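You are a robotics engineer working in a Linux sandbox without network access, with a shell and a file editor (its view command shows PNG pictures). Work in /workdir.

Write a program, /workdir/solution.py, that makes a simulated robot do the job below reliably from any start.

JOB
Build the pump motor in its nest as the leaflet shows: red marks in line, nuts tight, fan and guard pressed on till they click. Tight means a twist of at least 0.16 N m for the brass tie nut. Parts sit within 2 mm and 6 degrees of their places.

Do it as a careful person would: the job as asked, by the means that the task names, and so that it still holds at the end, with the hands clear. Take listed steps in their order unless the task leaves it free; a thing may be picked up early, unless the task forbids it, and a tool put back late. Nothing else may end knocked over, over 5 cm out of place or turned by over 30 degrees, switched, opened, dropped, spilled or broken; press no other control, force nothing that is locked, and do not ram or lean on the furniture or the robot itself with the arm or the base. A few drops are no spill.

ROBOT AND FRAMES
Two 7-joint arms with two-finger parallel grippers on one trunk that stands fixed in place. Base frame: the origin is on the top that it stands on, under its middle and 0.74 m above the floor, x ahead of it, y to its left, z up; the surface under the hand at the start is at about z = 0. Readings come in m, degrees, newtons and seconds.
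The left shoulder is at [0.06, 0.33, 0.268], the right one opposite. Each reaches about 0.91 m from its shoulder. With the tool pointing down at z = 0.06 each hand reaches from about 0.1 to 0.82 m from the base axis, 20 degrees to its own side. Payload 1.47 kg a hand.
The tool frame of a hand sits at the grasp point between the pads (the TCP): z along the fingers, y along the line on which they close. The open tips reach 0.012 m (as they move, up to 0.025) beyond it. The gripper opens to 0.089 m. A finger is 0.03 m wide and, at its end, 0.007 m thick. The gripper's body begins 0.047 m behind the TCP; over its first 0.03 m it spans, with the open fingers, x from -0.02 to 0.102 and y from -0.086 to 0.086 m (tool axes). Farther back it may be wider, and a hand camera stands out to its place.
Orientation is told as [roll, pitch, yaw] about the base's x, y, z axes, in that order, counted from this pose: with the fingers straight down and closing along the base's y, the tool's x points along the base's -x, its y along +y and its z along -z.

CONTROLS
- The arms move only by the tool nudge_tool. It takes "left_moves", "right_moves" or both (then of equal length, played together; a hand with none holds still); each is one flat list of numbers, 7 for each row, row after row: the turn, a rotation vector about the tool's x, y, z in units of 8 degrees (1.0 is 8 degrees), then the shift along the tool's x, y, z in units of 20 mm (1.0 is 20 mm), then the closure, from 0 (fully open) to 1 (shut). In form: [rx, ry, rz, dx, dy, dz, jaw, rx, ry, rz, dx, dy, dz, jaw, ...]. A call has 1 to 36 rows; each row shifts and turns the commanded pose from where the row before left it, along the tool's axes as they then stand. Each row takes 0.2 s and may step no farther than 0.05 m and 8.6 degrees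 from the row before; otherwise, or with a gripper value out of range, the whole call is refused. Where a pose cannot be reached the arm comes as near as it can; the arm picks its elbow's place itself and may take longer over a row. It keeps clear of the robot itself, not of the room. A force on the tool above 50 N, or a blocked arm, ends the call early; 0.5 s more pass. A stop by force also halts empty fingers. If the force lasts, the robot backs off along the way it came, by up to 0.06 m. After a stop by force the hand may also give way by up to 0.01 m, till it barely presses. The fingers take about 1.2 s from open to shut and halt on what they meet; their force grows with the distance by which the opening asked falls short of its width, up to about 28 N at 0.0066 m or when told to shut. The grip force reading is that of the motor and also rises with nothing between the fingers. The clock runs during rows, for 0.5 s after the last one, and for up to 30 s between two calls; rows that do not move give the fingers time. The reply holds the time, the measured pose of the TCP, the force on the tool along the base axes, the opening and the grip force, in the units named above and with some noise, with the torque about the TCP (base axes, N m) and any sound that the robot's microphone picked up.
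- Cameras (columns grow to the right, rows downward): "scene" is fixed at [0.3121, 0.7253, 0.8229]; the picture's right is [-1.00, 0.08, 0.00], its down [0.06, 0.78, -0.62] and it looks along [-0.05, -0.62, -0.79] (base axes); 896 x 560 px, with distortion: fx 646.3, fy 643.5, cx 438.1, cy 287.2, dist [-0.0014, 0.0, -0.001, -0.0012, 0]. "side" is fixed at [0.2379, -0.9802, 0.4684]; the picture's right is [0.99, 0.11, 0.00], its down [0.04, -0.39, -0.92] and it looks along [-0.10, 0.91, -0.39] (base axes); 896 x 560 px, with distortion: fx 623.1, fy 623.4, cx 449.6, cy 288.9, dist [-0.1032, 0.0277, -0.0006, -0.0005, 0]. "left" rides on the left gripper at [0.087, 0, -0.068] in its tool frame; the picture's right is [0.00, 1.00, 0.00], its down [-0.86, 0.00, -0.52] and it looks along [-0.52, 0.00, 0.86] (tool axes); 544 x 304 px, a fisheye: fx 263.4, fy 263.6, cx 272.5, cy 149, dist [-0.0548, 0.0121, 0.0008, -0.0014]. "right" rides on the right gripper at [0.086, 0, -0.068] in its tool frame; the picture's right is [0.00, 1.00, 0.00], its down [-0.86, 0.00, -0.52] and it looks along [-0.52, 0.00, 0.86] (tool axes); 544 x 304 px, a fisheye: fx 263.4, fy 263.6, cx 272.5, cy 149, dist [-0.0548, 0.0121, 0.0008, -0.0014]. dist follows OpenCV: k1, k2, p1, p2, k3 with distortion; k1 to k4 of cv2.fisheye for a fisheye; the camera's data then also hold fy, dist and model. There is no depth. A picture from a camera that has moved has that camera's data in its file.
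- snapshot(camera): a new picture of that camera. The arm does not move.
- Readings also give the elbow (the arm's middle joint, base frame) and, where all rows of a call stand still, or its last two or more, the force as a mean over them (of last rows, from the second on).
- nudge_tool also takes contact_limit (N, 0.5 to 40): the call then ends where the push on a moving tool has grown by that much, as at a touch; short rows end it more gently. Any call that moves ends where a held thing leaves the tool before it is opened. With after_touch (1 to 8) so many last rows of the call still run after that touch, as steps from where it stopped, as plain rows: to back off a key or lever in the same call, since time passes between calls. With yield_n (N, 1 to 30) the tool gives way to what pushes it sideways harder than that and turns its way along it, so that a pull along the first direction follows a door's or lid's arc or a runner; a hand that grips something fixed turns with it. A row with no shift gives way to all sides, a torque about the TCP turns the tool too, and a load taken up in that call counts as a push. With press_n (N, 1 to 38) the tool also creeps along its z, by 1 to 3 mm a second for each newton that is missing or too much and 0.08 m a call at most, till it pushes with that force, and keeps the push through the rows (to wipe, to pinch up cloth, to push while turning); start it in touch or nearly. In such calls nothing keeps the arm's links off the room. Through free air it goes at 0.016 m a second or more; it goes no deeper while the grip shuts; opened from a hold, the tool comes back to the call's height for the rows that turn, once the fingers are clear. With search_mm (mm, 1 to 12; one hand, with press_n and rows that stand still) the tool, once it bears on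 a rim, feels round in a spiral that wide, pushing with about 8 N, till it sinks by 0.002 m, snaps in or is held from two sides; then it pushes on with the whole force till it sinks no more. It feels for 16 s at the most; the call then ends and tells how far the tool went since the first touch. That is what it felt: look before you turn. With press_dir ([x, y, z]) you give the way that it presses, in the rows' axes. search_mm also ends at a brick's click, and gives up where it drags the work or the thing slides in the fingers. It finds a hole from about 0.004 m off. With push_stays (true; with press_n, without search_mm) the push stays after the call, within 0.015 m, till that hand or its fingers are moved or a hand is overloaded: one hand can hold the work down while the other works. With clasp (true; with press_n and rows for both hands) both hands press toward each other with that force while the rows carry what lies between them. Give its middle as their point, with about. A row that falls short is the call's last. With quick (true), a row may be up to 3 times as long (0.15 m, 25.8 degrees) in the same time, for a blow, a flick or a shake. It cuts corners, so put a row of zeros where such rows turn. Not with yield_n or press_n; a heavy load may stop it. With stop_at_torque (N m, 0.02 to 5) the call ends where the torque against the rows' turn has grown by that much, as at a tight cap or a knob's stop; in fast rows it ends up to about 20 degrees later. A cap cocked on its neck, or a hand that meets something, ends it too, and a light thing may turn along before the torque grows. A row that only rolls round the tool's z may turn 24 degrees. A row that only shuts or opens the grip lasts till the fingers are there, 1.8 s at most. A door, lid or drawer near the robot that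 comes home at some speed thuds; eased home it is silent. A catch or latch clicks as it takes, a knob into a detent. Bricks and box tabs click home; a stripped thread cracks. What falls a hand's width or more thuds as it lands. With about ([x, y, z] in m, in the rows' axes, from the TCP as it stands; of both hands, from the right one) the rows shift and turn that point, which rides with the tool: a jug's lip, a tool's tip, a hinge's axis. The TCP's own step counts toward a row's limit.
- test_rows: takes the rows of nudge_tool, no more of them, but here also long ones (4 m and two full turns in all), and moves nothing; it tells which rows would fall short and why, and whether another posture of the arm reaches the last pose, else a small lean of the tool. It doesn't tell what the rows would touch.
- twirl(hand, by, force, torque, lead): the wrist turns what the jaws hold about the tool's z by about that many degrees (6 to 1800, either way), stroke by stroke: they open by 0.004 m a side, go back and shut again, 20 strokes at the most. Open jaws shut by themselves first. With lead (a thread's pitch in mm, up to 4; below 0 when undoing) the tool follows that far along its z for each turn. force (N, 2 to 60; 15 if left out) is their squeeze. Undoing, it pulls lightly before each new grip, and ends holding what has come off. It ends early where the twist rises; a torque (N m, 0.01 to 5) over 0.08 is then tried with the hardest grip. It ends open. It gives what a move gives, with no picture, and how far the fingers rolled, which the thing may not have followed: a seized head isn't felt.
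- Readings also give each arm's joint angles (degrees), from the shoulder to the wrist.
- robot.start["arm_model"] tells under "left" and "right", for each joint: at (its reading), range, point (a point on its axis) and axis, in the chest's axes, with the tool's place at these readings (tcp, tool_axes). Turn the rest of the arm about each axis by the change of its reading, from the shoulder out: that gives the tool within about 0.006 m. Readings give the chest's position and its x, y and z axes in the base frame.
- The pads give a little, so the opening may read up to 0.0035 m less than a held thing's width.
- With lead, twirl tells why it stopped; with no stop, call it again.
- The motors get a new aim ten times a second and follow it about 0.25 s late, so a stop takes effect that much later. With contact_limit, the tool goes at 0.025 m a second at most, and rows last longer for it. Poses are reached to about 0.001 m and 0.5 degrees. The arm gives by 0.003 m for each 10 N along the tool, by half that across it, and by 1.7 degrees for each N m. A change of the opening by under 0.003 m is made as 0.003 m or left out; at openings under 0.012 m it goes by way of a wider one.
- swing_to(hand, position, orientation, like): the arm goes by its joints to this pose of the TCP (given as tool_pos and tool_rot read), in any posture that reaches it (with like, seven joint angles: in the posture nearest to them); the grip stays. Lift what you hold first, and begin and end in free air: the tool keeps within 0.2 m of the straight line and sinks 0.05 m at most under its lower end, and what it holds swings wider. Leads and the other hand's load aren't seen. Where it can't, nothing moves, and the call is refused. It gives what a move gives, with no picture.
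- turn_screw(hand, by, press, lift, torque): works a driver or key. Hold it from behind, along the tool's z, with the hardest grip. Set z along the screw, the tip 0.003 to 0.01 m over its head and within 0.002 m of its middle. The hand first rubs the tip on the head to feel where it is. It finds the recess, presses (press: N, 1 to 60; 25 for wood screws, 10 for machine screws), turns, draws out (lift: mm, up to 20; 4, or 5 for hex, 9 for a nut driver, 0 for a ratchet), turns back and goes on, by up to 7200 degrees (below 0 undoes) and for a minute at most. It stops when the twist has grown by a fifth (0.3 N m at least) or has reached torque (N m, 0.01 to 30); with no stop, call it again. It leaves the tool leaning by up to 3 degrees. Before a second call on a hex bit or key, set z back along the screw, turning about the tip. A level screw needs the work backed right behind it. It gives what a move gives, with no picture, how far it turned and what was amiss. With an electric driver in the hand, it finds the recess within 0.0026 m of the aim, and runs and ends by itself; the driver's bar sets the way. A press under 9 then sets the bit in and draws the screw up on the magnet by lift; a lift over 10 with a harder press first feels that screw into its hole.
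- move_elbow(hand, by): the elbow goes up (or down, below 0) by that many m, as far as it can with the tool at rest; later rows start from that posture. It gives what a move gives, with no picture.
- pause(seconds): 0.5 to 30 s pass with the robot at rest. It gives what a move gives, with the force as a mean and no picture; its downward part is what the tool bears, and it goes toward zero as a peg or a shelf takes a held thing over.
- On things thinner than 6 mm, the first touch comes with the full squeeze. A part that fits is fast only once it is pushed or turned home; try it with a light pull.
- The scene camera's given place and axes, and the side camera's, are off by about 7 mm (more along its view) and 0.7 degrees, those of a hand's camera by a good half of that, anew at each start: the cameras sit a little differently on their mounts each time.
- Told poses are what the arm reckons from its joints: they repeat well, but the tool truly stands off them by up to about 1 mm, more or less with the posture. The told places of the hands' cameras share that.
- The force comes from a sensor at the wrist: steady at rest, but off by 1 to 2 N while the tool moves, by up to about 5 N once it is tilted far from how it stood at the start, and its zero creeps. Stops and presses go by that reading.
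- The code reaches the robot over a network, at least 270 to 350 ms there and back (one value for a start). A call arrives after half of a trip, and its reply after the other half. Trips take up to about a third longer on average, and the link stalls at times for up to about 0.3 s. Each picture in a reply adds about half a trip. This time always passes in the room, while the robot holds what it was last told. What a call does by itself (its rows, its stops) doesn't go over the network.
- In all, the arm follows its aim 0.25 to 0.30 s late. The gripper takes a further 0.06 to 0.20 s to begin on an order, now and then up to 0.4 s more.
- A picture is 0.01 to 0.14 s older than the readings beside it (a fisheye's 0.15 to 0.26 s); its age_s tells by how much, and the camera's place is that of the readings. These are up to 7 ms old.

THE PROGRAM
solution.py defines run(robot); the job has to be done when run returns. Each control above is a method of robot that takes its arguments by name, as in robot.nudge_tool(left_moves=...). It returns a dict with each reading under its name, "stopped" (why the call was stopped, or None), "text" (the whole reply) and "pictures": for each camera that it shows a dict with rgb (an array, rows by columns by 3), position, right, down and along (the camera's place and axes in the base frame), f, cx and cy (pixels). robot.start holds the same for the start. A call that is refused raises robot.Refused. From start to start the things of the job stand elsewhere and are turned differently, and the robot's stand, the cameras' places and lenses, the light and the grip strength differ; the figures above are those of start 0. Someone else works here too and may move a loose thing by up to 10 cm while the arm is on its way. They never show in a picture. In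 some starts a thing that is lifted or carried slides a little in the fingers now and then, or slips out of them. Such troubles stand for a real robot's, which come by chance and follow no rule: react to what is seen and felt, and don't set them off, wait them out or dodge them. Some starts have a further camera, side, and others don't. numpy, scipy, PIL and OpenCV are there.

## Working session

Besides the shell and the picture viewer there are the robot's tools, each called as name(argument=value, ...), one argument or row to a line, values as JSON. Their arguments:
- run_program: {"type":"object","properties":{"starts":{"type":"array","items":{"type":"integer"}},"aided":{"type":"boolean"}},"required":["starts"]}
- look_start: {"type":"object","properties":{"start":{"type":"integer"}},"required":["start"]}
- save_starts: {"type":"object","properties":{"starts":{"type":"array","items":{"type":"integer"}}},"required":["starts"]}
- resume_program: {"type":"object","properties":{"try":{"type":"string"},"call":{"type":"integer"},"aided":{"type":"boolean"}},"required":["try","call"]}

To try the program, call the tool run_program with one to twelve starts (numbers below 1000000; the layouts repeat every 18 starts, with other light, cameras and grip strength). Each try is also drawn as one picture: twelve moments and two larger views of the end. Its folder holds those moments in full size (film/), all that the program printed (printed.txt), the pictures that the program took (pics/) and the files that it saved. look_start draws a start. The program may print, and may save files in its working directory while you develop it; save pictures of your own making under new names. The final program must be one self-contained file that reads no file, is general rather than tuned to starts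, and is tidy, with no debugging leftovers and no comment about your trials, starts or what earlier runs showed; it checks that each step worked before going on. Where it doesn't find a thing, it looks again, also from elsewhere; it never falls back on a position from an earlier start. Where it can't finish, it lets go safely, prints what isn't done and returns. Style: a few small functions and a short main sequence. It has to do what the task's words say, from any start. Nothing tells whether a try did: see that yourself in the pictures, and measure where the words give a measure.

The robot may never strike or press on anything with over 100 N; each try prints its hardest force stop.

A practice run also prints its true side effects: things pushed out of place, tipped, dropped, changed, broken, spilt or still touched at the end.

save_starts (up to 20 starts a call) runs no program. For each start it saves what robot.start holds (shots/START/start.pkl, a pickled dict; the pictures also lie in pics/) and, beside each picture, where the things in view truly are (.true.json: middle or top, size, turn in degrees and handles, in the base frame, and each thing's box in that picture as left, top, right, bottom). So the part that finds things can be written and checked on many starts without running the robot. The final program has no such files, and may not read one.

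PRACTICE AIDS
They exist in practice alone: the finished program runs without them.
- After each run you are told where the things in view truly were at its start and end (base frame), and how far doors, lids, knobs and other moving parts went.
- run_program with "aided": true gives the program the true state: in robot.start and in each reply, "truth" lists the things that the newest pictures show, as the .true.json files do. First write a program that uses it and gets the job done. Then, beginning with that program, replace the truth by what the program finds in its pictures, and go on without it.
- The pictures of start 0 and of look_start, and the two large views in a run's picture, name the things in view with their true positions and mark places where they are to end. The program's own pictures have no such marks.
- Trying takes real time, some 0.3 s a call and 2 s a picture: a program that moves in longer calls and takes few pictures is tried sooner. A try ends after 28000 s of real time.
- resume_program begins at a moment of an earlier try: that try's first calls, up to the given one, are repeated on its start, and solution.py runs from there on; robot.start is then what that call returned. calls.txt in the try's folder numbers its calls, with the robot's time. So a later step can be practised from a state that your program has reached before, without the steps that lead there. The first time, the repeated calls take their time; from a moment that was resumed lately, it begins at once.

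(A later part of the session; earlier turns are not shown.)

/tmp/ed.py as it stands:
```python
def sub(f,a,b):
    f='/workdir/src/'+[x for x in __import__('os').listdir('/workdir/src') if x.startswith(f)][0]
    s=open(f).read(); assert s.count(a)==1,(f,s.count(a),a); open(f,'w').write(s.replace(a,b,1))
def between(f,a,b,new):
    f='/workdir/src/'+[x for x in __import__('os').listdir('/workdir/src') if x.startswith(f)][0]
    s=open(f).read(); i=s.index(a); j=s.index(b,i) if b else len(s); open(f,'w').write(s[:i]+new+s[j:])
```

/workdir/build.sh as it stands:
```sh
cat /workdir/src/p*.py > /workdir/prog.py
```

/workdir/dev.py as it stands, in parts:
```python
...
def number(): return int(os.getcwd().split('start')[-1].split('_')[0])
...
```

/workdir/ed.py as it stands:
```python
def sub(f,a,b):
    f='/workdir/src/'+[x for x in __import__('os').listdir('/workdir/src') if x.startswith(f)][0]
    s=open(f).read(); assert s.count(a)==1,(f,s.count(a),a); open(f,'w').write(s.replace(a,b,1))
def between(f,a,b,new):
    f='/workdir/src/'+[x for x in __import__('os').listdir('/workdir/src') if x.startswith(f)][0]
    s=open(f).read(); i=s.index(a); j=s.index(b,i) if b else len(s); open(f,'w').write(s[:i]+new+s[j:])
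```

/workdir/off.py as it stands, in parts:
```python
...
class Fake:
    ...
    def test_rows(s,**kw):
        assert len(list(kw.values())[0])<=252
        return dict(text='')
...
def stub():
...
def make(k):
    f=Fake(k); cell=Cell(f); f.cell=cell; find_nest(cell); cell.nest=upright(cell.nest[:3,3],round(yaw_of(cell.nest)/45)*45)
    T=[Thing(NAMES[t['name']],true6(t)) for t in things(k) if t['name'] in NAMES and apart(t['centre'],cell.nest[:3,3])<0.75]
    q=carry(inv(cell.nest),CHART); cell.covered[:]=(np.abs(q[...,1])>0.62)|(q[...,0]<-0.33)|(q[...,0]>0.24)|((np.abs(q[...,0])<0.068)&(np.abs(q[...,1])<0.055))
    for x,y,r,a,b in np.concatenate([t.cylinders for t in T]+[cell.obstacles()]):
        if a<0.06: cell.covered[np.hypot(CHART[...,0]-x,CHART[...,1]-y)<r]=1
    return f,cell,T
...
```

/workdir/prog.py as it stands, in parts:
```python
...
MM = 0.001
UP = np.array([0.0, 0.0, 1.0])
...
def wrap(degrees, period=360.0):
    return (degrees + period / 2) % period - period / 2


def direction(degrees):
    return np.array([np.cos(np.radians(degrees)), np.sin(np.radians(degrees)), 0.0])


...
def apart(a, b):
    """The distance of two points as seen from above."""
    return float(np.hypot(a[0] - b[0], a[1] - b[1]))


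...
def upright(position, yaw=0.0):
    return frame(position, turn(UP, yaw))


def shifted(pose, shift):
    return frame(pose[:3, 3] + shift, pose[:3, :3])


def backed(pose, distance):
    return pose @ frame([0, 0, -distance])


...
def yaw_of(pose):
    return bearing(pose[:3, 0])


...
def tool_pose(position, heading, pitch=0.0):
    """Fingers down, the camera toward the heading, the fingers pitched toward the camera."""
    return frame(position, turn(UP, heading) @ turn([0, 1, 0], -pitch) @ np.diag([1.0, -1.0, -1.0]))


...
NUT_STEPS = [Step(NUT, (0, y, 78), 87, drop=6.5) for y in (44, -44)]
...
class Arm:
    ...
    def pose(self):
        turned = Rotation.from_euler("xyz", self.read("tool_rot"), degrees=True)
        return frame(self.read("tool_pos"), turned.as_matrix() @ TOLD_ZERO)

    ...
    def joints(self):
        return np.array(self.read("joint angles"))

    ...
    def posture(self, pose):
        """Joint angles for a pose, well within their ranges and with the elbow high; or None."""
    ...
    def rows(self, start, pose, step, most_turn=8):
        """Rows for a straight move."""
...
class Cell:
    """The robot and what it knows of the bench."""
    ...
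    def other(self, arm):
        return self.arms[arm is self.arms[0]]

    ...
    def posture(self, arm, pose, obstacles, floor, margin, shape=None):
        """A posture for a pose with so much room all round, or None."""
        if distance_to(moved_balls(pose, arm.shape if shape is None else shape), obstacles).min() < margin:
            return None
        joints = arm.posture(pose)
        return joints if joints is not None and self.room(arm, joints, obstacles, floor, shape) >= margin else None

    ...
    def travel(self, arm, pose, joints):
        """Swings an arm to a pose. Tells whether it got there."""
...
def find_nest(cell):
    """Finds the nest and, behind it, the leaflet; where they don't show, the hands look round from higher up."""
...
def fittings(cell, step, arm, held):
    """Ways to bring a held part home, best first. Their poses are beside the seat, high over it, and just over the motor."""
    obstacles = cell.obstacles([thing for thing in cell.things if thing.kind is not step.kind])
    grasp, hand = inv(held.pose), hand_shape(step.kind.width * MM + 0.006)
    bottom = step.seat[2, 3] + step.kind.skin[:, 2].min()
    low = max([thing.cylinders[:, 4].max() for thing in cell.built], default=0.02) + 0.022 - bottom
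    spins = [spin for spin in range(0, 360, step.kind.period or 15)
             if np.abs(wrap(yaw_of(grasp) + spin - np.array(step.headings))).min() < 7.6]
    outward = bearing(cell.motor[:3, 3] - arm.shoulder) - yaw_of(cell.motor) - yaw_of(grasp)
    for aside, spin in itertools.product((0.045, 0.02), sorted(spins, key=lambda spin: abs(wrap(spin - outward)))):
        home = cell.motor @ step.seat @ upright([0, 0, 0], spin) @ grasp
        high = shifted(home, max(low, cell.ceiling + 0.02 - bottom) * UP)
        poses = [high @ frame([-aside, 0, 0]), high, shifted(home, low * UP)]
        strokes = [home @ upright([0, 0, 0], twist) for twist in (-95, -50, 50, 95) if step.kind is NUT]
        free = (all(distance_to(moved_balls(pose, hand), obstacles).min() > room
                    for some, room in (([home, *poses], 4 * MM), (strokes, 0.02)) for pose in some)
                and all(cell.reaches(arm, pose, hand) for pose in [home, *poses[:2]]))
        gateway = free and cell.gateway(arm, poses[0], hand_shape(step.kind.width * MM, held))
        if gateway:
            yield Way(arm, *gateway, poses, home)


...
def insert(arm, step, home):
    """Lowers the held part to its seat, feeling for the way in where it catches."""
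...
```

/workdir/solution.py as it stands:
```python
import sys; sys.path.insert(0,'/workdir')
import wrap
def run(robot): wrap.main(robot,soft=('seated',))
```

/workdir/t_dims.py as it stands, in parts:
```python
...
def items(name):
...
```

```bash
cd /workdir && python - <<'E'
from ed import *
sub('p7','for aside, spin in itertools.product((0.045, 0.02), sorted(spins, key=lambda spin: abs(wrap(spin - outward)))):','''spins.sort(key=lambda spin: abs(wrap(spin - outward)))
    for (aside, leeway), spin in itertools.product(((0.045, 0.02), (0.02, 4 * MM)), spins):''')
sub('p7','(strokes, 0.02))','(strokes, leeway))')
E
sh build.sh; OMP_NUM_THREADS=1 python off.py 15 11; cat > /tmp/t6.py <<'E'
import sys; sys.path.insert(0,'/workdir')
from off import *
stub()
for k in range(18):
    f,cell,T=make(k); m=cell.nest@upright([0,0,0],-90)
    print(k,cell.nest[:2,3].round(3),round(yaw_of(cell.nest)),[[round(apart((m@s.seat)[:3,3],p),2) for p in ([.06,.33],[.06,-.33],[0,0])] for s in NUT_STEPS])
E
python /tmp/t6.py
```

```text
15 41s {'swing': 105, 'nudge': 190} XX|X| bad2 ecc:l*1/20b48s40 | shi:l bea:l sta:l rot:l spa:l cra:r nut:r nut:r*1/-30s40 nut:r*1/0 nut:r*1/0 nut:r*1/0 nut:r*1/0 TROUBLE TIMEOUT in assemble>persist>free_hands>set_aside>puttings>way_down>reaches>posture>posture>solve
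11 11s {'swing': 164, 'nudge': 341} X|XX| bad4 | shi:l*1/-15 shi:r bea:r sta:l*1/0 sta:r rot:l spa:l*1/-20 spa:l cra:l nut:l nut:l*1/-30s40 nut:r bea:l ecc:l*1/-10 ecc:l bea:l rod:l col:l fan:l gua:l*1/-10 gua:l
0 [0.275 0.045] 0 [[0.39, 0.46, 0.32], [0.33, 0.41, 0.24]]
1 [ 0.255 -0.16 ] 0 [[0.55, 0.29, 0.34], [0.51, 0.23, 0.26]]
2 [0.285 0.205] -45 [[0.3, 0.57, 0.36], [0.22, 0.6, 0.35]]
3 [0.28 0.2 ] -45 [[0.3, 0.56, 0.35], [0.21, 0.59, 0.34]]
4 [0.215 0.09 ] 0 [[0.31, 0.46, 0.27], [0.26, 0.43, 0.19]]
5 [0.26 0.22] -45 [[0.27, 0.57, 0.35], [0.19, 0.61, 0.34]]
6 [ 0.255 -0.115] 0 [[0.51, 0.32, 0.32], [0.47, 0.26, 0.24]]
7 [ 0.26  -0.155] 0 [[0.54, 0.3, 0.34], [0.51, 0.23, 0.27]]
8 [ 0.27 -0.16] 0 [[0.55, 0.31, 0.35], [0.52, 0.24, 0.28]]
9 [0.255 0.035] 0 [[0.38, 0.44, 0.3], [0.33, 0.4, 0.21]]
10 [ 0.29  -0.195] 45 [[0.56, 0.31, 0.36], [0.59, 0.22, 0.34]]
11 [0.21  0.195] 0 [[0.24, 0.56, 0.32], [0.17, 0.54, 0.26]]
12 [ 0.245 -0.16 ] 0 [[0.54, 0.29, 0.33], [0.51, 0.22, 0.26]]
13 [0.285 0.195] -45 [[0.31, 0.56, 0.36], [0.22, 0.59, 0.34]]
14 [0.205 0.185] 0 [[0.24, 0.55, 0.31], [0.18, 0.52, 0.25]]
15 [ 0.21  -0.215] 0 [[0.58, 0.23, 0.33], [0.56, 0.16, 0.27]]
16 [ 0.3  -0.21] 45 [[0.58, 0.31, 0.38], [0.61, 0.23, 0.36]]
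17 [ 0.25 -0.07] 0 [[0.46, 0.35, 0.3], [0.43, 0.3, 0.22]]
```

```bash
cd /workdir && cat > ex1.py <<'E'
import re,numpy as np
from prog import *
from dev import number
def main(robot):
    cell=Cell(robot); find_nest(cell); out=open('log.txt','w'); n=number()
    def say(*a): print(*a,file=out,flush=True)
    def limit(arm,az,z,heading,pitch,centre,r0=0.27,r1=0.05):
        P=lambda r:backed(tool_pose(centre*[1,1,0]+r*direction(az)+z*UP,heading,pitch),0.025)
        first=P(r0); pre=arm.rows(arm.pose,shifted(first,max(0.2-z,0)*UP),1,90); pre+=arm.rows(shifted(first,max(0.2-z,0)*UP),first,1,90)
        rs=np.arange(r0,r1,-0.0075); rows=list(pre)
        for a,b in itertools.pairwise(rs): rows+=arm.rows(P(a),P(b),1,90)
        t=robot.test_rows(**{arm.name+'_moves':rows})['text']
        m=re.search(r'\(row (\d+): ([^;]*); short by ([\d.]+)',t)
        if not m: return 'ok' if 'fall' not in t else t[:80]
        i=int(m[1])-len(pre)//7
        why={'other':'o','body':'b','itself':'s'}; w=next((v for k,v in why.items() if k in m[2]),m[2][:30])
        return f'pre{w}' if i<1 else f'{(rs[i]+float(m[3]))*1e3:.0f}{w}'
    def put(arm,pose):
        j=arm.posture(pose); ok=j is not None and cell.travel(arm,pose,j); say('put',arm.name,pose[:3,3].round(2),ok,arm.joints.round()); return ok
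    L,R=cell.arms; arm,other=(L,R) if n%36<18 else (R,L); s=other.side
    if n<36:
        put(other,tool_pose(other.shoulder*[1,1,0]+0.42*direction(s*95)+0.38*UP,s*95))
        put(arm,tool_pose([0.3,s*0.1,0.25],s*60))
        for toward,radius,z in ((95,0.42,0.38),(95,0.42,0.16),(60,0.42,0.38),(130,0.36,0.38),(165,0.33,0.38)):
            if not put(other,tool_pose(other.shoulder*[1,1,0]+radius*direction(s*toward)+z*UP,s*toward)): continue
            for z in (0.005,0.085,0.16):
                for rel,name in ((0,'away'),(90,'side')):
                    say(toward,z,name,[limit(arm,-s*az,z,-s*az+s*rel,0,other.shoulder) for az in (0,25,50,75,100)])
        put(other,tool_pose(other.shoulder*[1,1,0]+0.42*direction(s*95)+0.38*UP,s*95))
        for pitch in (-40,-30,-20,-10,10,20,30,40,50,60):
            for off in (0,30,60):
                say('other pitch',pitch,'off',off,[limit(arm,-s*az,0.003+0.015*abs(np.sin(np.radians(pitch))),-s*(az+off)+180*(pitch>0),pitch,other.shoulder) for az in (0,25,50,75)])
    else:
        s=arm.side; put(other,tool_pose(other.shoulder*[1,1,0]+0.42*direction(-s*95)+0.38*UP,-s*95))
        for az in (0,55,105):
            put(arm,tool_pose(arm.shoulder*[1,1,0]+0.27*direction(-s*min(az,70))+0.25*UP,-s*az))
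            for rel in (0,90,-90,160):
                say('own az',az,'rel',rel,[limit(arm,-s*az,z,-s*az+rel,0,arm.shoulder) for z in (0.005,0.05,0.085,0.12,0.16,0.2)])
            for off in (0,25,-25,50,-50):
                say('own az',az,'off',off,[limit(arm,-s*az,0.003+0.015*abs(np.sin(np.radians(p))),-s*(az+off),p,arm.shoulder,0.2,0.04) for p in (-10,-20,-30,-40)])
E
echo "import sys; sys.path.insert(0,'/workdir')
import ex1
def run(robot): ex1.main(robot)" > solution.py
```

```text
(no output)
```

run_program(
  starts=[0,18,36,54],
  aided=true,
)

```text
start 0: the program ran to its end; ended at 126 s after 279 calls; force stops 0; side effects: none; picture: runs/018_start0/film.png
truly, at the start (base frame, m): end shield middle [0.269, 0.192, 0.039], turned -180.0 degrees; black-sealed bearing middle [0.226, 0.32, 0.004], turned -42.0 degrees; black-sealed bearing middle [0.314, 0.334, 0.004], turned 141.0 degrees; small stator middle [0.408, 0.412, 0.023], turned -8.0 degrees; small rotor middle [0.349, 0.119, 0.053], turned 116.0 degrees; brass spacer middle [0.168, 0.384, 0.008], turned -127.0 degrees; flanged crankcase middle [0.106, 0.085, 0.023], turned -82.0 degrees; weighted eccentric middle [0.264, -0.411, 0.008], turned 167.0 degrees; red-sealed bearing middle [0.235, -0.261, 0.004], turned 129.0 degrees; piston rod middle [0.178, -0.459, 0.01], turned -143.0 degrees; blue collar middle [0.327, -0.168, 0.005], turned -54.0 degrees; brass tie nut middle [0.031, -0.24, 0.007], turned -6.0 degrees; brass tie nut middle [0.134, -0.105, 0.007], turned -85.0 degrees; white fan middle [0.38, -0.003, 0.007], turned -35.0 degrees; four-legged guard middle [0.116, 0.196, 0.033], turned 159.0 degrees; pump motor leaflet middle [0.595, 0.134,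 0.133], turned -77.0 degrees
truly, at the end (base frame, m): end shield middle [0.269, 0.192, 0.039], turned -180.0 degrees; black-sealed bearing middle [0.226, 0.32, 0.004], turned -42.0 degrees; black-sealed bearing middle [0.314, 0.334, 0.004], turned 141.0 degrees; small stator middle [0.408, 0.412, 0.023], turned -8.0 degrees; small rotor middle [0.349, 0.119, 0.053], turned 116.0 degrees; brass spacer middle [0.168, 0.384, 0.008], turned -127.0 degrees; flanged crankcase middle [0.106, 0.085, 0.023], turned -82.0 degrees; weighted eccentric middle [0.264, -0.411, 0.008], turned 167.0 degrees; red-sealed bearing middle [0.235, -0.261, 0.004], turned 129.0 degrees; piston rod middle [0.178, -0.459, 0.01], turned -143.0 degrees; blue collar middle [0.327, -0.168, 0.005], turned -54.0 degrees; brass tie nut middle [0.031, -0.24, 0.007], turned -6.0 degrees; brass tie nut middle [0.134, -0.105, 0.007], turned -85.0 degrees; white fan middle [0.38, -0.003, 0.007], turned -35.0 degrees; four-legged guard middle [0.116, 0.196, 0.033], turned 159.0 degrees; pump motor leaflet middle [0.595, 0.134, 0.133], turned -77.0 degrees

start 18: the program ran to its end; ended at 121 s after 279 calls; force stops 0; side effects: none; picture: runs/018_start18/film.png
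truly, at the start (base frame, m): end shield middle [0.269, 0.192, 0.039], turned -180.0 degrees; black-sealed bearing middle [0.226, 0.32, 0.004], turned -42.0 degrees; black-sealed bearing middle [0.314, 0.334, 0.004], turned 141.0 degrees; small stator middle [0.408, 0.412, 0.023], turned -8.0 degrees; small rotor middle [0.349, 0.119, 0.053], turned 116.0 degrees; brass spacer middle [0.168, 0.384, 0.008], turned -127.0 degrees; flanged crankcase middle [0.106, 0.085, 0.023], turned -82.0 degrees; weighted eccentric middle [0.264, -0.411, 0.008], turned 167.0 degrees; red-sealed bearing middle [0.235, -0.261, 0.004], turned 129.0 degrees; piston rod middle [0.178, -0.459, 0.01], turned -143.0 degrees; blue collar middle [0.327, -0.168, 0.005], turned -54.0 degrees; brass tie nut middle [0.031, -0.24, 0.007], turned -6.0 degrees; brass tie nut middle [0.134, -0.105, 0.007], turned -85.0 degrees; white fan middle [0.38, -0.003, 0.007], turned -35.0 degrees; four-legged guard middle [0.116, 0.196, 0.033], turned 159.0 degrees; pump motor leaflet middle [0.595, 0.134, 0.133], turned -77.0 degrees
truly, at the end (base frame, m): end shield middle [0.269, 0.192, 0.039], turned -180.0 degrees; black-sealed bearing middle [0.226, 0.32, 0.004], turned -42.0 degrees; black-sealed bearing middle [0.314, 0.334, 0.004], turned 141.0 degrees; small stator middle [0.408, 0.412, 0.023], turned -8.0 degrees; small rotor middle [0.349, 0.119, 0.053], turned 116.0 degrees; brass spacer middle [0.168, 0.384, 0.008], turned -127.0 degrees; flanged crankcase middle [0.106, 0.085, 0.023], turned -82.0 degrees; weighted eccentric middle [0.264, -0.411, 0.008], turned 167.0 degrees; red-sealed bearing middle [0.235, -0.261, 0.004], turned 129.0 degrees; piston rod middle [0.178, -0.459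, 0.01], turned -143.0 degrees; blue collar middle [0.327, -0.168, 0.005], turned -54.0 degrees; brass tie nut middle [0.031, -0.24, 0.007], turned -6.0 degrees; brass tie nut middle [0.134, -0.105, 0.007], turned -85.0 degrees; white fan middle [0.38, -0.003, 0.007], turned -35.0 degrees; four-legged guard middle [0.116, 0.196, 0.033], turned 159.0 degrees; pump motor leaflet middle [0.595, 0.134, 0.133], turned -77.0 degrees

start 36: the program ran to its end; ended at 69 s after 138 calls; force stops 0; side effects: none; picture: runs/018_start36/film.png
truly, at the start (base frame, m): end shield middle [0.269, 0.192, 0.039], turned -180.0 degrees; black-sealed bearing middle [0.226, 0.321, 0.004], turned -42.0 degrees; black-sealed bearing middle [0.314, 0.334, 0.004], turned 141.0 degrees; small stator middle [0.408, 0.412, 0.023], turned -8.0 degrees; small rotor middle [0.349, 0.119, 0.053], turned 116.0 degrees; brass spacer middle [0.168, 0.384, 0.008], turned -127.0 degrees; flanged crankcase middle [0.106, 0.085, 0.023], turned -82.0 degrees; weighted eccentric middle [0.264, -0.411, 0.008], turned 167.0 degrees; red-sealed bearing middle [0.235, -0.261, 0.004], turned 129.0 degrees; piston rod middle [0.178, -0.459, 0.01], turned -143.0 degrees; blue collar middle [0.327, -0.168, 0.005], turned -54.0 degrees; brass tie nut middle [0.031, -0.24, 0.007], turned -6.0 degrees; brass tie nut middle [0.134, -0.105, 0.007], turned -85.0 degrees; white fan middle [0.38, -0.003, 0.007], turned -35.0 degrees; four-legged guard middle [0.116, 0.196, 0.033], turned 159.0 degrees; pump motor leaflet middle [0.595, 0.134, 0.133], turned -77.0 degrees
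truly, at the end (base frame, m): end shield middle [0.269, 0.192, 0.039], turned -180.0 degrees; black-sealed bearing middle [0.226, 0.321, 0.004], turned -42.0 degrees; black-sealed bearing middle [0.314, 0.334, 0.004], turned 141.0 degrees; small stator middle [0.408, 0.412, 0.023], turned -8.0 degrees; small rotor middle [0.349, 0.119, 0.053], turned 116.0 degrees; brass spacer middle [0.168, 0.384, 0.008], turned -127.0 degrees; flanged crankcase middle [0.106, 0.085, 0.023], turned -82.0 degrees; weighted eccentric middle [0.264, -0.411, 0.008], turned 167.0 degrees; red-sealed bearing middle [0.235, -0.261, 0.004], turned 129.0 degrees; piston rod middle [0.178, -0.459, 0.01], turned -143.0 degrees; blue collar middle [0.327, -0.168, 0.005], turned -54.0 degrees; brass tie nut middle [0.031, -0.24, 0.007], turned -6.0 degrees; brass tie nut middle [0.134, -0.105, 0.007], turned -85.0 degrees; white fan middle [0.38, -0.003, 0.007], turned -35.0 degrees; four-legged guard middle [0.116, 0.196, 0.033], turned 159.0 degrees; electric cross screwdriver middle [0.261, -1.06, 0.159], turned -90.0 degrees

start 54: the program ran to its end; ended at 53 s after 138 calls; force stops 0; side effects: none; picture: runs/018_start54/film.png
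truly, at the start (base frame, m): end shield middle [0.269, 0.192, 0.039], turned -180.0 degrees; black-sealed bearing middle [0.226, 0.32, 0.004], turned -42.0 degrees; black-sealed bearing middle [0.314, 0.334, 0.004], turned 141.0 degrees; small stator middle [0.408, 0.412, 0.023], turned -8.0 degrees; small rotor middle [0.349, 0.119, 0.053], turned 116.0 degrees; brass spacer middle [0.168, 0.384, 0.008], turned -127.0 degrees; flanged crankcase middle [0.106, 0.085, 0.023], turned -82.0 degrees; weighted eccentric middle [0.264, -0.411, 0.008], turned 167.0 degrees; red-sealed bearing middle [0.235, -0.261, 0.004], turned 129.0 degrees; piston rod middle [0.178, -0.459, 0.01], turned -143.0 degrees; blue collar middle [0.327, -0.168, 0.005], turned -54.0 degrees; brass tie nut middle [0.031, -0.24, 0.007], turned -6.0 degrees; brass tie nut middle [0.134, -0.105, 0.007], turned -85.0 degrees; white fan middle [0.38, -0.003, 0.007], turned -35.0 degrees; four-legged guard middle [0.116, 0.196, 0.033], turned 159.0 degrees; pump motor leaflet middle [0.595, 0.134, 0.133], turned -77.0 degrees
truly, at the end (base frame, m): end shield middle [0.269, 0.192, 0.039], turned -180.0 degrees; black-sealed bearing middle [0.226, 0.32, 0.004], turned -42.0 degrees; black-sealed bearing middle [0.314, 0.334, 0.004], turned 141.0 degrees; small stator middle [0.408, 0.412, 0.023], turned -8.0 degrees; small rotor middle [0.349, 0.119, 0.053], turned 116.0 degrees; brass spacer middle [0.168, 0.384, 0.008], turned -127.0 degrees; flanged crankcase middle [0.106, 0.085, 0.023], turned -82.0 degrees; weighted eccentric middle [0.264, -0.411, 0.008], turned 167.0 degrees; red-sealed bearing middle [0.235, -0.261, 0.004], turned 129.0 degrees; piston rod middle [0.178, -0.459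, 0.01], turned -143.0 degrees; blue collar middle [0.327, -0.168, 0.005], turned -54.0 degrees; brass tie nut middle [0.031, -0.24, 0.007], turned -6.0 degrees; brass tie nut middle [0.134, -0.105, 0.007], turned -85.0 degrees; white fan middle [0.38, -0.003, 0.007], turned -35.0 degrees; four-legged guard middle [0.116, 0.196, 0.033], turned 159.0 degrees
```

```bash
cd /workdir; ls; for s in 0 18 36 54; do echo "=== $s"; cat runs/018_start$s/log.txt | cut -c1-200; done
```

```text
__pycache__
build.sh
dev.py
devfit.py
devlib.py
ds.py
ed.py
ev.sh
ex1.py
fake.py
lay.py
lg.sh
mkcal.py
nests.pkl
off.py
pics
prog.py
runs
shots
show.py
solution.py
src
src_old
src_old2
src_old3
start0
t_avg.py
t_cal.py
t_dims.py
t_hint.py
t_lay.py
t_nest.py
t_rod.py
t_set.py
t_show.py
t_show2.py
t_sz.py
t_top.py
tfall.py
v
wrap.py
xl.py
=== 0
put right [ 0.02 -0.75  0.38] True [-91. -10.  -3. 103.  -0.  87.   0.]
put left [ 0.3  -0.1   0.25] True [ 58.   4.   3. 109.  -0.  67.   1.]
put right [ 0.02 -0.75  0.38] True [-91. -10.  -3. 103.  -1.  87.   0.]
95 0.005 away ['prethe arm is stretched', '164o', '122o', '118b', 'preb']
95 0.005 side ['prethe arm is stretched', '166o', '161b', '154b', 'preb']
95 0.085 away ['prethe arm is stretched', '172o', '159o', '128o', 'preb']
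95 0.085 side ['prethe arm is stretched', '176o', '159o', '155o', 'preb']
95 0.16 away ['prethe arm is stretched', '187o', '161o', '130o', '131o']
95 0.16 side ['prethe arm is stretched', '204o', '174o', '150o', 'preb']
put right [ 0.02 -0.75  0.16] True [-88.  -4.  -6. 134.  -1.  51.   1.]
95 0.005 away ['prethe arm is stretched', '161o', '122o', '118b', 'preb']
95 0.005 side ['prethe arm is stretched', '166o', '161b', '154b', 'preb']
95 0.085 away ['prethe arm is stretched', '165o', '148o', '125o', 'preb']
95 0.085 side ['prethe arm is stretched', '174o', '152o', '155o', 'preb']
95 0.16 away ['prethe arm is stretched', '184o', '149o', '122o', '131o']
95 0.16 side ['prethe arm is stretched', '204o', '167o', '150o', 'preb']
put right [ 0.27 -0.69  0.38] True [-61. -11.   1. 104.  -0.  87.   0.]
60 0.005 away ['prethe arm is stretched', '179o', '172o', '133o', 'preb']
60 0.005 side ['prethe arm is stretched', '178o', '172o', '154b', 'preb']
60 0.085 away ['prethe arm is stretched', '181o', '174o', '165o', 'preb']
60 0.085 side ['prethe arm is stretched', '193o', '186o', '165o', 'preb']
60 0.16 away ['prethe arm is stretched', '197o', '194o', '165o', '140o']
60 0.16 side ['prethe arm is stretched', '224o', '215o', '180o', 'preb']
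put right [-0.17 -0.61  0.38] True [-126.  -22.   -3.  114.   -1.   88.    2.]
130 0.005 away ['prethe arm is stretched', '134o', '122b', '118b', 'preb']
130 0.005 side ['prethe arm is stretched', '166b', '161b', '154b', 'preb']
130 0.085 away ['prethe arm is stretched', '172o', '142o', '143o', 'preb']
130 0.085 side ['prethe arm is stretched', '172o', '155o', '154o', 'preb']
130 0.16 away ['prethe arm is stretched', '173o', '161o', '154o', '135o']
130 0.16 side ['prethe arm is stretched', '187o', '160o', '161o', 'preb']
put right [-0.26 -0.42  0.38] True [-160.  -28.   -4.  118.   -2.   90.    2.]
165 0.005 away ['prethe arm is stretched', '127b', '122o', '118o', 'preb']
165 0.005 side ['prethe arm is stretched', '166b', '161b', '154b', 'preb']
165 0.085 away ['prethe arm is stretched', '160o', '149o', '128o', 'preb']
165 0.085 side ['prethe arm is stretched', '160o', '152o', '150b', 'preb']
165 0.16 away ['prethe arm is stretched', '180o', '158o', '135o', '131o']
165 0.16 side ['prethe arm is stretched', '181o', '163o', '164o', 'preb']
put right [ 0.02 -0.75  0.38] True [-93. -10.  -2. 103.  -0.  88.   0.]
other pitch -40 off 0 ['prethe arm is stretched', '73b', '72b', '67b']
other pitch -40 off 30 ['99b', '90b', '81b', '240b']
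other pitch -40 off 60 ['128b', '121b', '164b', 'preb']
other pitch -30 off 0 ['prethe arm is stretched', '76b', '75b', '70b']
other pitch -30 off 30 ['prethe arm is stretched', '91b', '82b', '187b']
other pitch -30 off 60 ['128b', '121b', '114b', 'preb']
other pitch -20 off 0 ['prethe arm is stretched', '86b', '82b', '77b']
other pitch -20 off 30 ['prethe arm is stretched', '97b', '86b', '150b']
other pitch -20 off 60 ['130b', '126b', '120b', 'preb']
other pitch -10 off 0 ['prethe arm is stretched', '115o', '103b', '99b']
other pitch -10 off 30 ['prethe arm is stretched', '111b', '105b', '104b']
other pitch -10 off 60 ['148o', '129b', '120b', '264b']
other pitch 10 off 0 ['prethe arm is stretched', '159b', '155b', '150b']
other pitch 10 off 30 ['prethe arm is stretched', '148b', '144b', '140b']
other pitch 10 off 60 ['145o', '128b', '120b', '127b']
other pitch 20 off 0 ['prethe arm is stretched', '134b', '130b', '127b']
other pitch 20 off 30 ['prethe arm is stretched', '131b', '128b', '122b']
other pitch 20 off 60 ['130b', '125b', '117b', '114b']
other pitch 30 off 0 ['prethe arm is stretched', '111b', '105b', '101b']
other pitch 30 off 30 ['prethe arm is stretched', '110b', '105b', '100b']
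other pitch 30 off 60 ['128b', '121b', '114b', '110b']
other pitch 40 off 0 ['prethe arm is stretched', '86b', '82b', '77b']
other pitch 40 off 30 ['99b', '90b', '85b', '89b']
other pitch 40 off 60 ['128b', '121b', '114b', 'preb']
other pitch 50 off 0 ['prethe arm is stretched', '71b', '69b', '65b']
other pitch 50 off 30 ['97b', '88b', '76b', 'preb']
other pitch 50 off 60 ['125b', '119b', '112b', 'preb']
other pitch 60 off 0 ['prethe arm is stretched', '69b', '68b', '62b']
other pitch 60 off 30 ['prethe arm is stretched', '81b', '68b', 'preb']
other pitch 60 off 60 ['120b', '114b', '104b', 'preb']
=== 18
put left [0.02 0.75 0.38] True [-91. -11.  -3. 103.  -1.  87.   1.]
put right [0.3  0.1  0.25] True [ 59.   3.   2. 109.   0.  67.   1.]
put left [0.02 0.75 0.38] True [-91. -11.  -3. 103.  -1.  87.   1.]
95 0.005 away ['prethe arm is stretched', '164o', '121o', '118b', 'preb']
95 0.005 side ['prethe arm is stretched', '166o', '161b', '154b', 'preb']
95 0.085 away ['prethe arm is stretched', '172o', '159o', '128o', 'preb']
95 0.085 side ['prethe arm is stretched', '176o', '159o', '154o', 'preb']
95 0.16 away ['prethe arm is stretched', '187o', '161o', '130o', '130b']
95 0.16 side ['prethe arm is stretched', '204o', '174o', '150o', 'preb']
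put left [0.02 0.75 0.16] True [-88.  -4.  -6. 134.  -1.  51.   1.]
95 0.005 away ['prethe arm is stretched', '161o', '121o', '118b', 'preb']
95 0.005 side ['prethe arm is stretched', '166o', '161b', '154b', 'preb']
95 0.085 away ['prethe arm is stretched', '165o', '148o', '125o', 'preb']
95 0.085 side ['prethe arm is stretched', '174o', '152o', '154o', 'preb']
95 0.16 away ['prethe arm is stretched', '184o', '150o', '122o', '130b']
95 0.16 side ['prethe arm is stretched', '204o', '167o', '150o', 'preb']
put left [0.27 0.69 0.38] True [-61. -10.   1. 103.   0.  87.  -0.]
60 0.005 away ['prethe arm is stretched', '179o', '171o', '133o', 'preb']
60 0.005 side ['prethe arm is stretched', '178o', '172o', '154b', 'preb']
60 0.085 away ['prethe arm is stretched', '181o', '173o', '165o', 'preb']
60 0.085 side ['prethe arm is stretched', '192o', '185o', '165o', 'preb']
60 0.16 away ['prethe arm is stretched', '196o', '194o', '165o', '142o']
60 0.16 side ['prethe arm is stretched', '224o', '214o', '179o', 'preb']
put left [-0.17  0.61  0.38] True [-125.  -22.   -4.  114.   -1.   88.    1.]
130 0.005 away ['prethe arm is stretched', '133o', '121b', '118b', 'preb']
130 0.005 side ['prethe arm is stretched', '166b', '161b', '154b', 'preb']
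130 0.085 away ['prethe arm is stretched', '172o', '142o', '143o', 'preb']
130 0.085 side ['prethe arm is stretched', '172o', '155o', '154o', 'preb']
130 0.16 away ['prethe arm is stretched', '173o', '161o', '154o', '135o']
130 0.16 side ['prethe arm is stretched', '187o', '161o', '161o', 'preb']
put left [-0.26  0.42  0.38] True [-159.  -28.   -4.  118.   -2.   90.    2.]
165 0.005 away ['prethe arm is stretched', '127b', '122o', '119o', 'preb']
165 0.005 side ['prethe arm is stretched', '165b', '161b', '155b', 'preb']
165 0.085 away ['prethe arm is stretched', '159o', '149o', '128o', 'preb']
165 0.085 side ['prethe arm is stretched', '159o', '152o', '150b', 'preb']
165 0.16 away ['prethe arm is stretched', '180o', '158o', '135o', '132o']
165 0.16 side ['prethe arm is stretched', '181o', '163o', '164o', 'preb']
put left [0.02 0.75 0.38] True [-93. -10.  -2. 103.  -0.  87.   0.]
other pitch -40 off 0 ['prethe arm is stretched', '72b', '71b', '66b']
other pitch -40 off 30 ['98b', '90b', '80b', '240b']
other pitch -40 off 60 ['127b', '121b', '155b', 'preb']
other pitch -30 off 0 ['prethe arm is stretched', '75b', '75b', '70b']
other pitch -30 off 30 ['prethe arm is stretched', '90b', '81b', '187b']
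other pitch -30 off 60 ['127b', '121b', '113b', 'preb']
other pitch -20 off 0 ['prethe arm is stretched', '86b', '82b', '77b']
other pitch -20 off 30 ['prethe arm is stretched', '96b', '85b', '158b']
other pitch -20 off 60 ['129b', '125b', '119b', 'preb']
other pitch -10 off 0 ['prethe arm is stretched', '114o', '103b', '99b']
other pitch -10 off 30 ['prethe arm is stretched', '111b', '105b', '100b']
other pitch -10 off 60 ['147o', '128b', '120b', '262b']
other pitch 10 off 0 ['prethe arm is stretched', '159b', '155b', '150b']
other pitch 10 off 30 ['prethe arm is stretched', '148b', '144b', '140b']
other pitch 10 off 60 ['144o', '128b', '120b', '127b']
other pitch 20 off 0 ['prethe arm is stretched', '134b', '130b', '127b']
other pitch 20 off 30 ['prethe arm is stretched', '131b', '127b', '122b']
other pitch 20 off 60 ['129b', '125b', '117b', '114b']
other pitch 30 off 0 ['prethe arm is stretched', '110b', '105b', '101b']
other pitch 30 off 30 ['prethe arm is stretched', '110b', '105b', '100b']
other pitch 30 off 60 ['127b', '121b', '113b', '109b']
other pitch 40 off 0 ['prethe arm is stretched', '85b', '82b', '76b']
other pitch 40 off 30 ['98b', '90b', '85b', '88b']
other pitch 40 off 60 ['127b', '121b', '113b', 'preb']
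other pitch 50 off 0 ['prethe arm is stretched', '70b', '69b', '64b']
other pitch 50 off 30 ['96b', '87b', '75b', 'preb']
other pitch 50 off 60 ['124b', '118b', '112b', 'preb']
other pitch 60 off 0 ['prethe arm is stretched', '68b', '67b', '61b']
other pitch 60 off 30 ['prethe arm is stretched', '80b', '68b', 'preb']
other pitch 60 off 60 ['119b', '114b', '104b', 'preb']
=== 36
put right [ 0.02 -0.75  0.38] True [-91. -11.  -3. 103.  -0.  87.   1.]
put left [0.33 0.33 0.25] True [  0. -42.  -0. 149.   0.  73.   0.]
own az 0 rel 0 ['179b', '157joint 2, 4 at its end (1 is at', '129joint 2, 4 at its end (1 is at', '127b', '127b', '111b']
own az 0 rel 90 ['180b', '160joint 4 at its end (1 is at th', '155b', '152b', '150b', '145b']
own az 0 rel -90 ['180b', '160joint 4 at its end (1 is at th', '155b', '154b', '150b', '157b']
own az 0 rel 160 ['204joint 4, 7 at its end (1 is at', '194b', '173b', '158b', '166b', '150b']
own az 0 off 0 ['132b', '88b', '74b', '71b']
own az 0 off 25 ['138b', '100b', '96b', '95b']
own az 0 off -25 ['133b', '97b', '95b', '92b']
own az 0 off 50 ['140joint 4 at its end (1 is at th', '123b', '121b', '119b']
own az 0 off -50 ['140joint 4 at its end (1 is at th', '124b', '120b', '118b']
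put left [0.21 0.11 0.25] True [ 53. -42.   2. 149.   1.  73.  -0.]
own az 55 rel 0 ['179b', '157joint 2, 4 at its end (1 is at', '129joint 2, 4 at its end (1 is at', '126b', '127b', '111b']
own az 55 rel 90 ['180b', '157joint 2, 4 at its end (1 is at', '154b', '152b', '150b', '146b']
own az 55 rel -90 ['180b', '157joint 2, 4 at its end (1 is at', '154b', '154b', '150b', '157b']
own az 55 rel 160 ['204joint 4, 7 at its end (1 is at', '194b', '171b', '158b', '165b', '150b']
own az 55 off 0 ['132b', '80b', '73b', '71b']
own az 55 off 25 ['138b', '84b', '77b', '74b']
own az 55 off -25 ['133b', '97b', '95b', '93b']
own az 55 off 50 ['140joint 4 at its end (1 is at th', '107b', '105b', '103b']
own az 55 off -50 ['140joint 4 at its end (1 is at th', '124b', '118b', '116b']
put left [0.15 0.08 0.25] True [ 70. -42.   0. 149.   0.  73. -35.]
own az 105 rel 0 ['preb', 'preb', 'preb', 'preb', 'preb', 'preb']
own az 105 rel 90 ['preb', 'preb', 'preb', 'preb', 'preb', 'preb']
own az 105 rel -90 ['preb', 'preb', 'preb', 'preb', 'preb', 'preb']
own az 105 rel 160 ['preb', 'preb', 'preb', 'preb', '162b', '147b']
own az 105 off 0 ['preb', 'preb', 'preb', 'preb']
own az 105 off 25 ['139b', 'preb', 'preb', 'preb']
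own az 105 off -25 ['preb', 'preb', 'preb', 'preb']
own az 105 off 50 ['155b', '119b', 'preb', 'preb']
own az 105 off -50 ['152b', '105b', '104b', '103b']
=== 54
put left [0.02 0.75 0.38] True [-91. -11.  -3. 103.  -0.  87.   1.]
put right [ 0.33 -0.33  0.25] True [  0. -42.  -0. 149.  -0.  73.   0.]
own az 0 rel 0 ['174joint 4 at its end (1 is at th', '157joint 2, 4 at its end (1 is at', '129joint 2, 4 at its end (1 is at', '127b', '127b', '111b']
own az 0 rel 90 ['174joint 4 at its end (1 is at th', '160joint 4 at its end (1 is at th', '154b', '154b', '150b', '157b']
own az 0 rel -90 ['174joint 4 at its end (1 is at th', '160joint 4 at its end (1 is at th', '154b', '152b', '150b', '145b']
own az 0 rel 160 ['174joint 4 at its end (1 is at th', '172b', '171b', '158b', '173b', '150b']
own az 0 off 0 ['132b', '88b', '73b', '69b']
own az 0 off 25 ['137b', '97b', '95b', '92b']
own az 0 off -25 ['133joint 4 at its end (1 is at th', '99b', '95b', '92b']
own az 0 off 50 ['140joint 4 at its end (1 is at th', '121b', '119b', '118b']
own az 0 off -50 ['140joint 4 at its end (1 is at th', '124b', '119b', '118b']
put right [ 0.21 -0.11  0.25] True [ 54. -42.   1. 149.   1.  73.  -1.]
own az 55 rel 0 ['179b', '157joint 2, 4 at its end (1 is at', '129joint 2, 4 at its end (1 is at', '123b', '127b', '111b']
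own az 55 rel 90 ['180b', '157joint 2, 4 at its end (1 is at', '154b', '154b', '150b', '157b']
own az 55 rel -90 ['174joint 4 at its end (1 is at th', '157joint 2, 4 at its end (1 is at', '152b', '152b', '149b', '147b']
own az 55 rel 160 ['180b', '162b', '170b', '158b', '172b', '158b']
own az 55 off 0 ['132b', '80b', '73b', '71b']
own az 55 off 25 ['137b', '82joint 4 at its end (1 is at th', '74b', '73b']
own az 55 off -25 ['133joint 4 at its end (1 is at th', '97b', '95b', '93b']
own az 55 off 50 ['140joint 4 at its end (1 is at th', '104b', '103b', '99b']
own az 55 off -50 ['140joint 4 at its end (1 is at th', '125b', '117b', '116b']
put right [ 0.15 -0.08  0.25] True [ 70. -42.   0. 148.   0.  73. -35.]
own az 105 rel 0 ['preb', 'preb', 'preb', 'preb', 'preb', 'preb']
own az 105 rel 90 ['preb', 'preb', 'preb', 'preb', 'preb', 'preb']
own az 105 rel -90 ['preb', 'preb', 'preb', 'preb', 'preb', 'preb']
own az 105 rel 160 ['preb', 'preb', 'preb', 'preb', 'preb', 'preb']
own az 105 off 0 ['preb', 'preb', 'preb', 'preb']
own az 105 off 25 ['139b', 'preb', 'preb', 'preb']
own az 105 off -25 ['preb', 'preb', 'preb', 'preb']
own az 105 off 50 ['148b', '118b', 'preb', 'preb']
own az 105 off -50 ['152b', '104b', '103b', '101b']
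```

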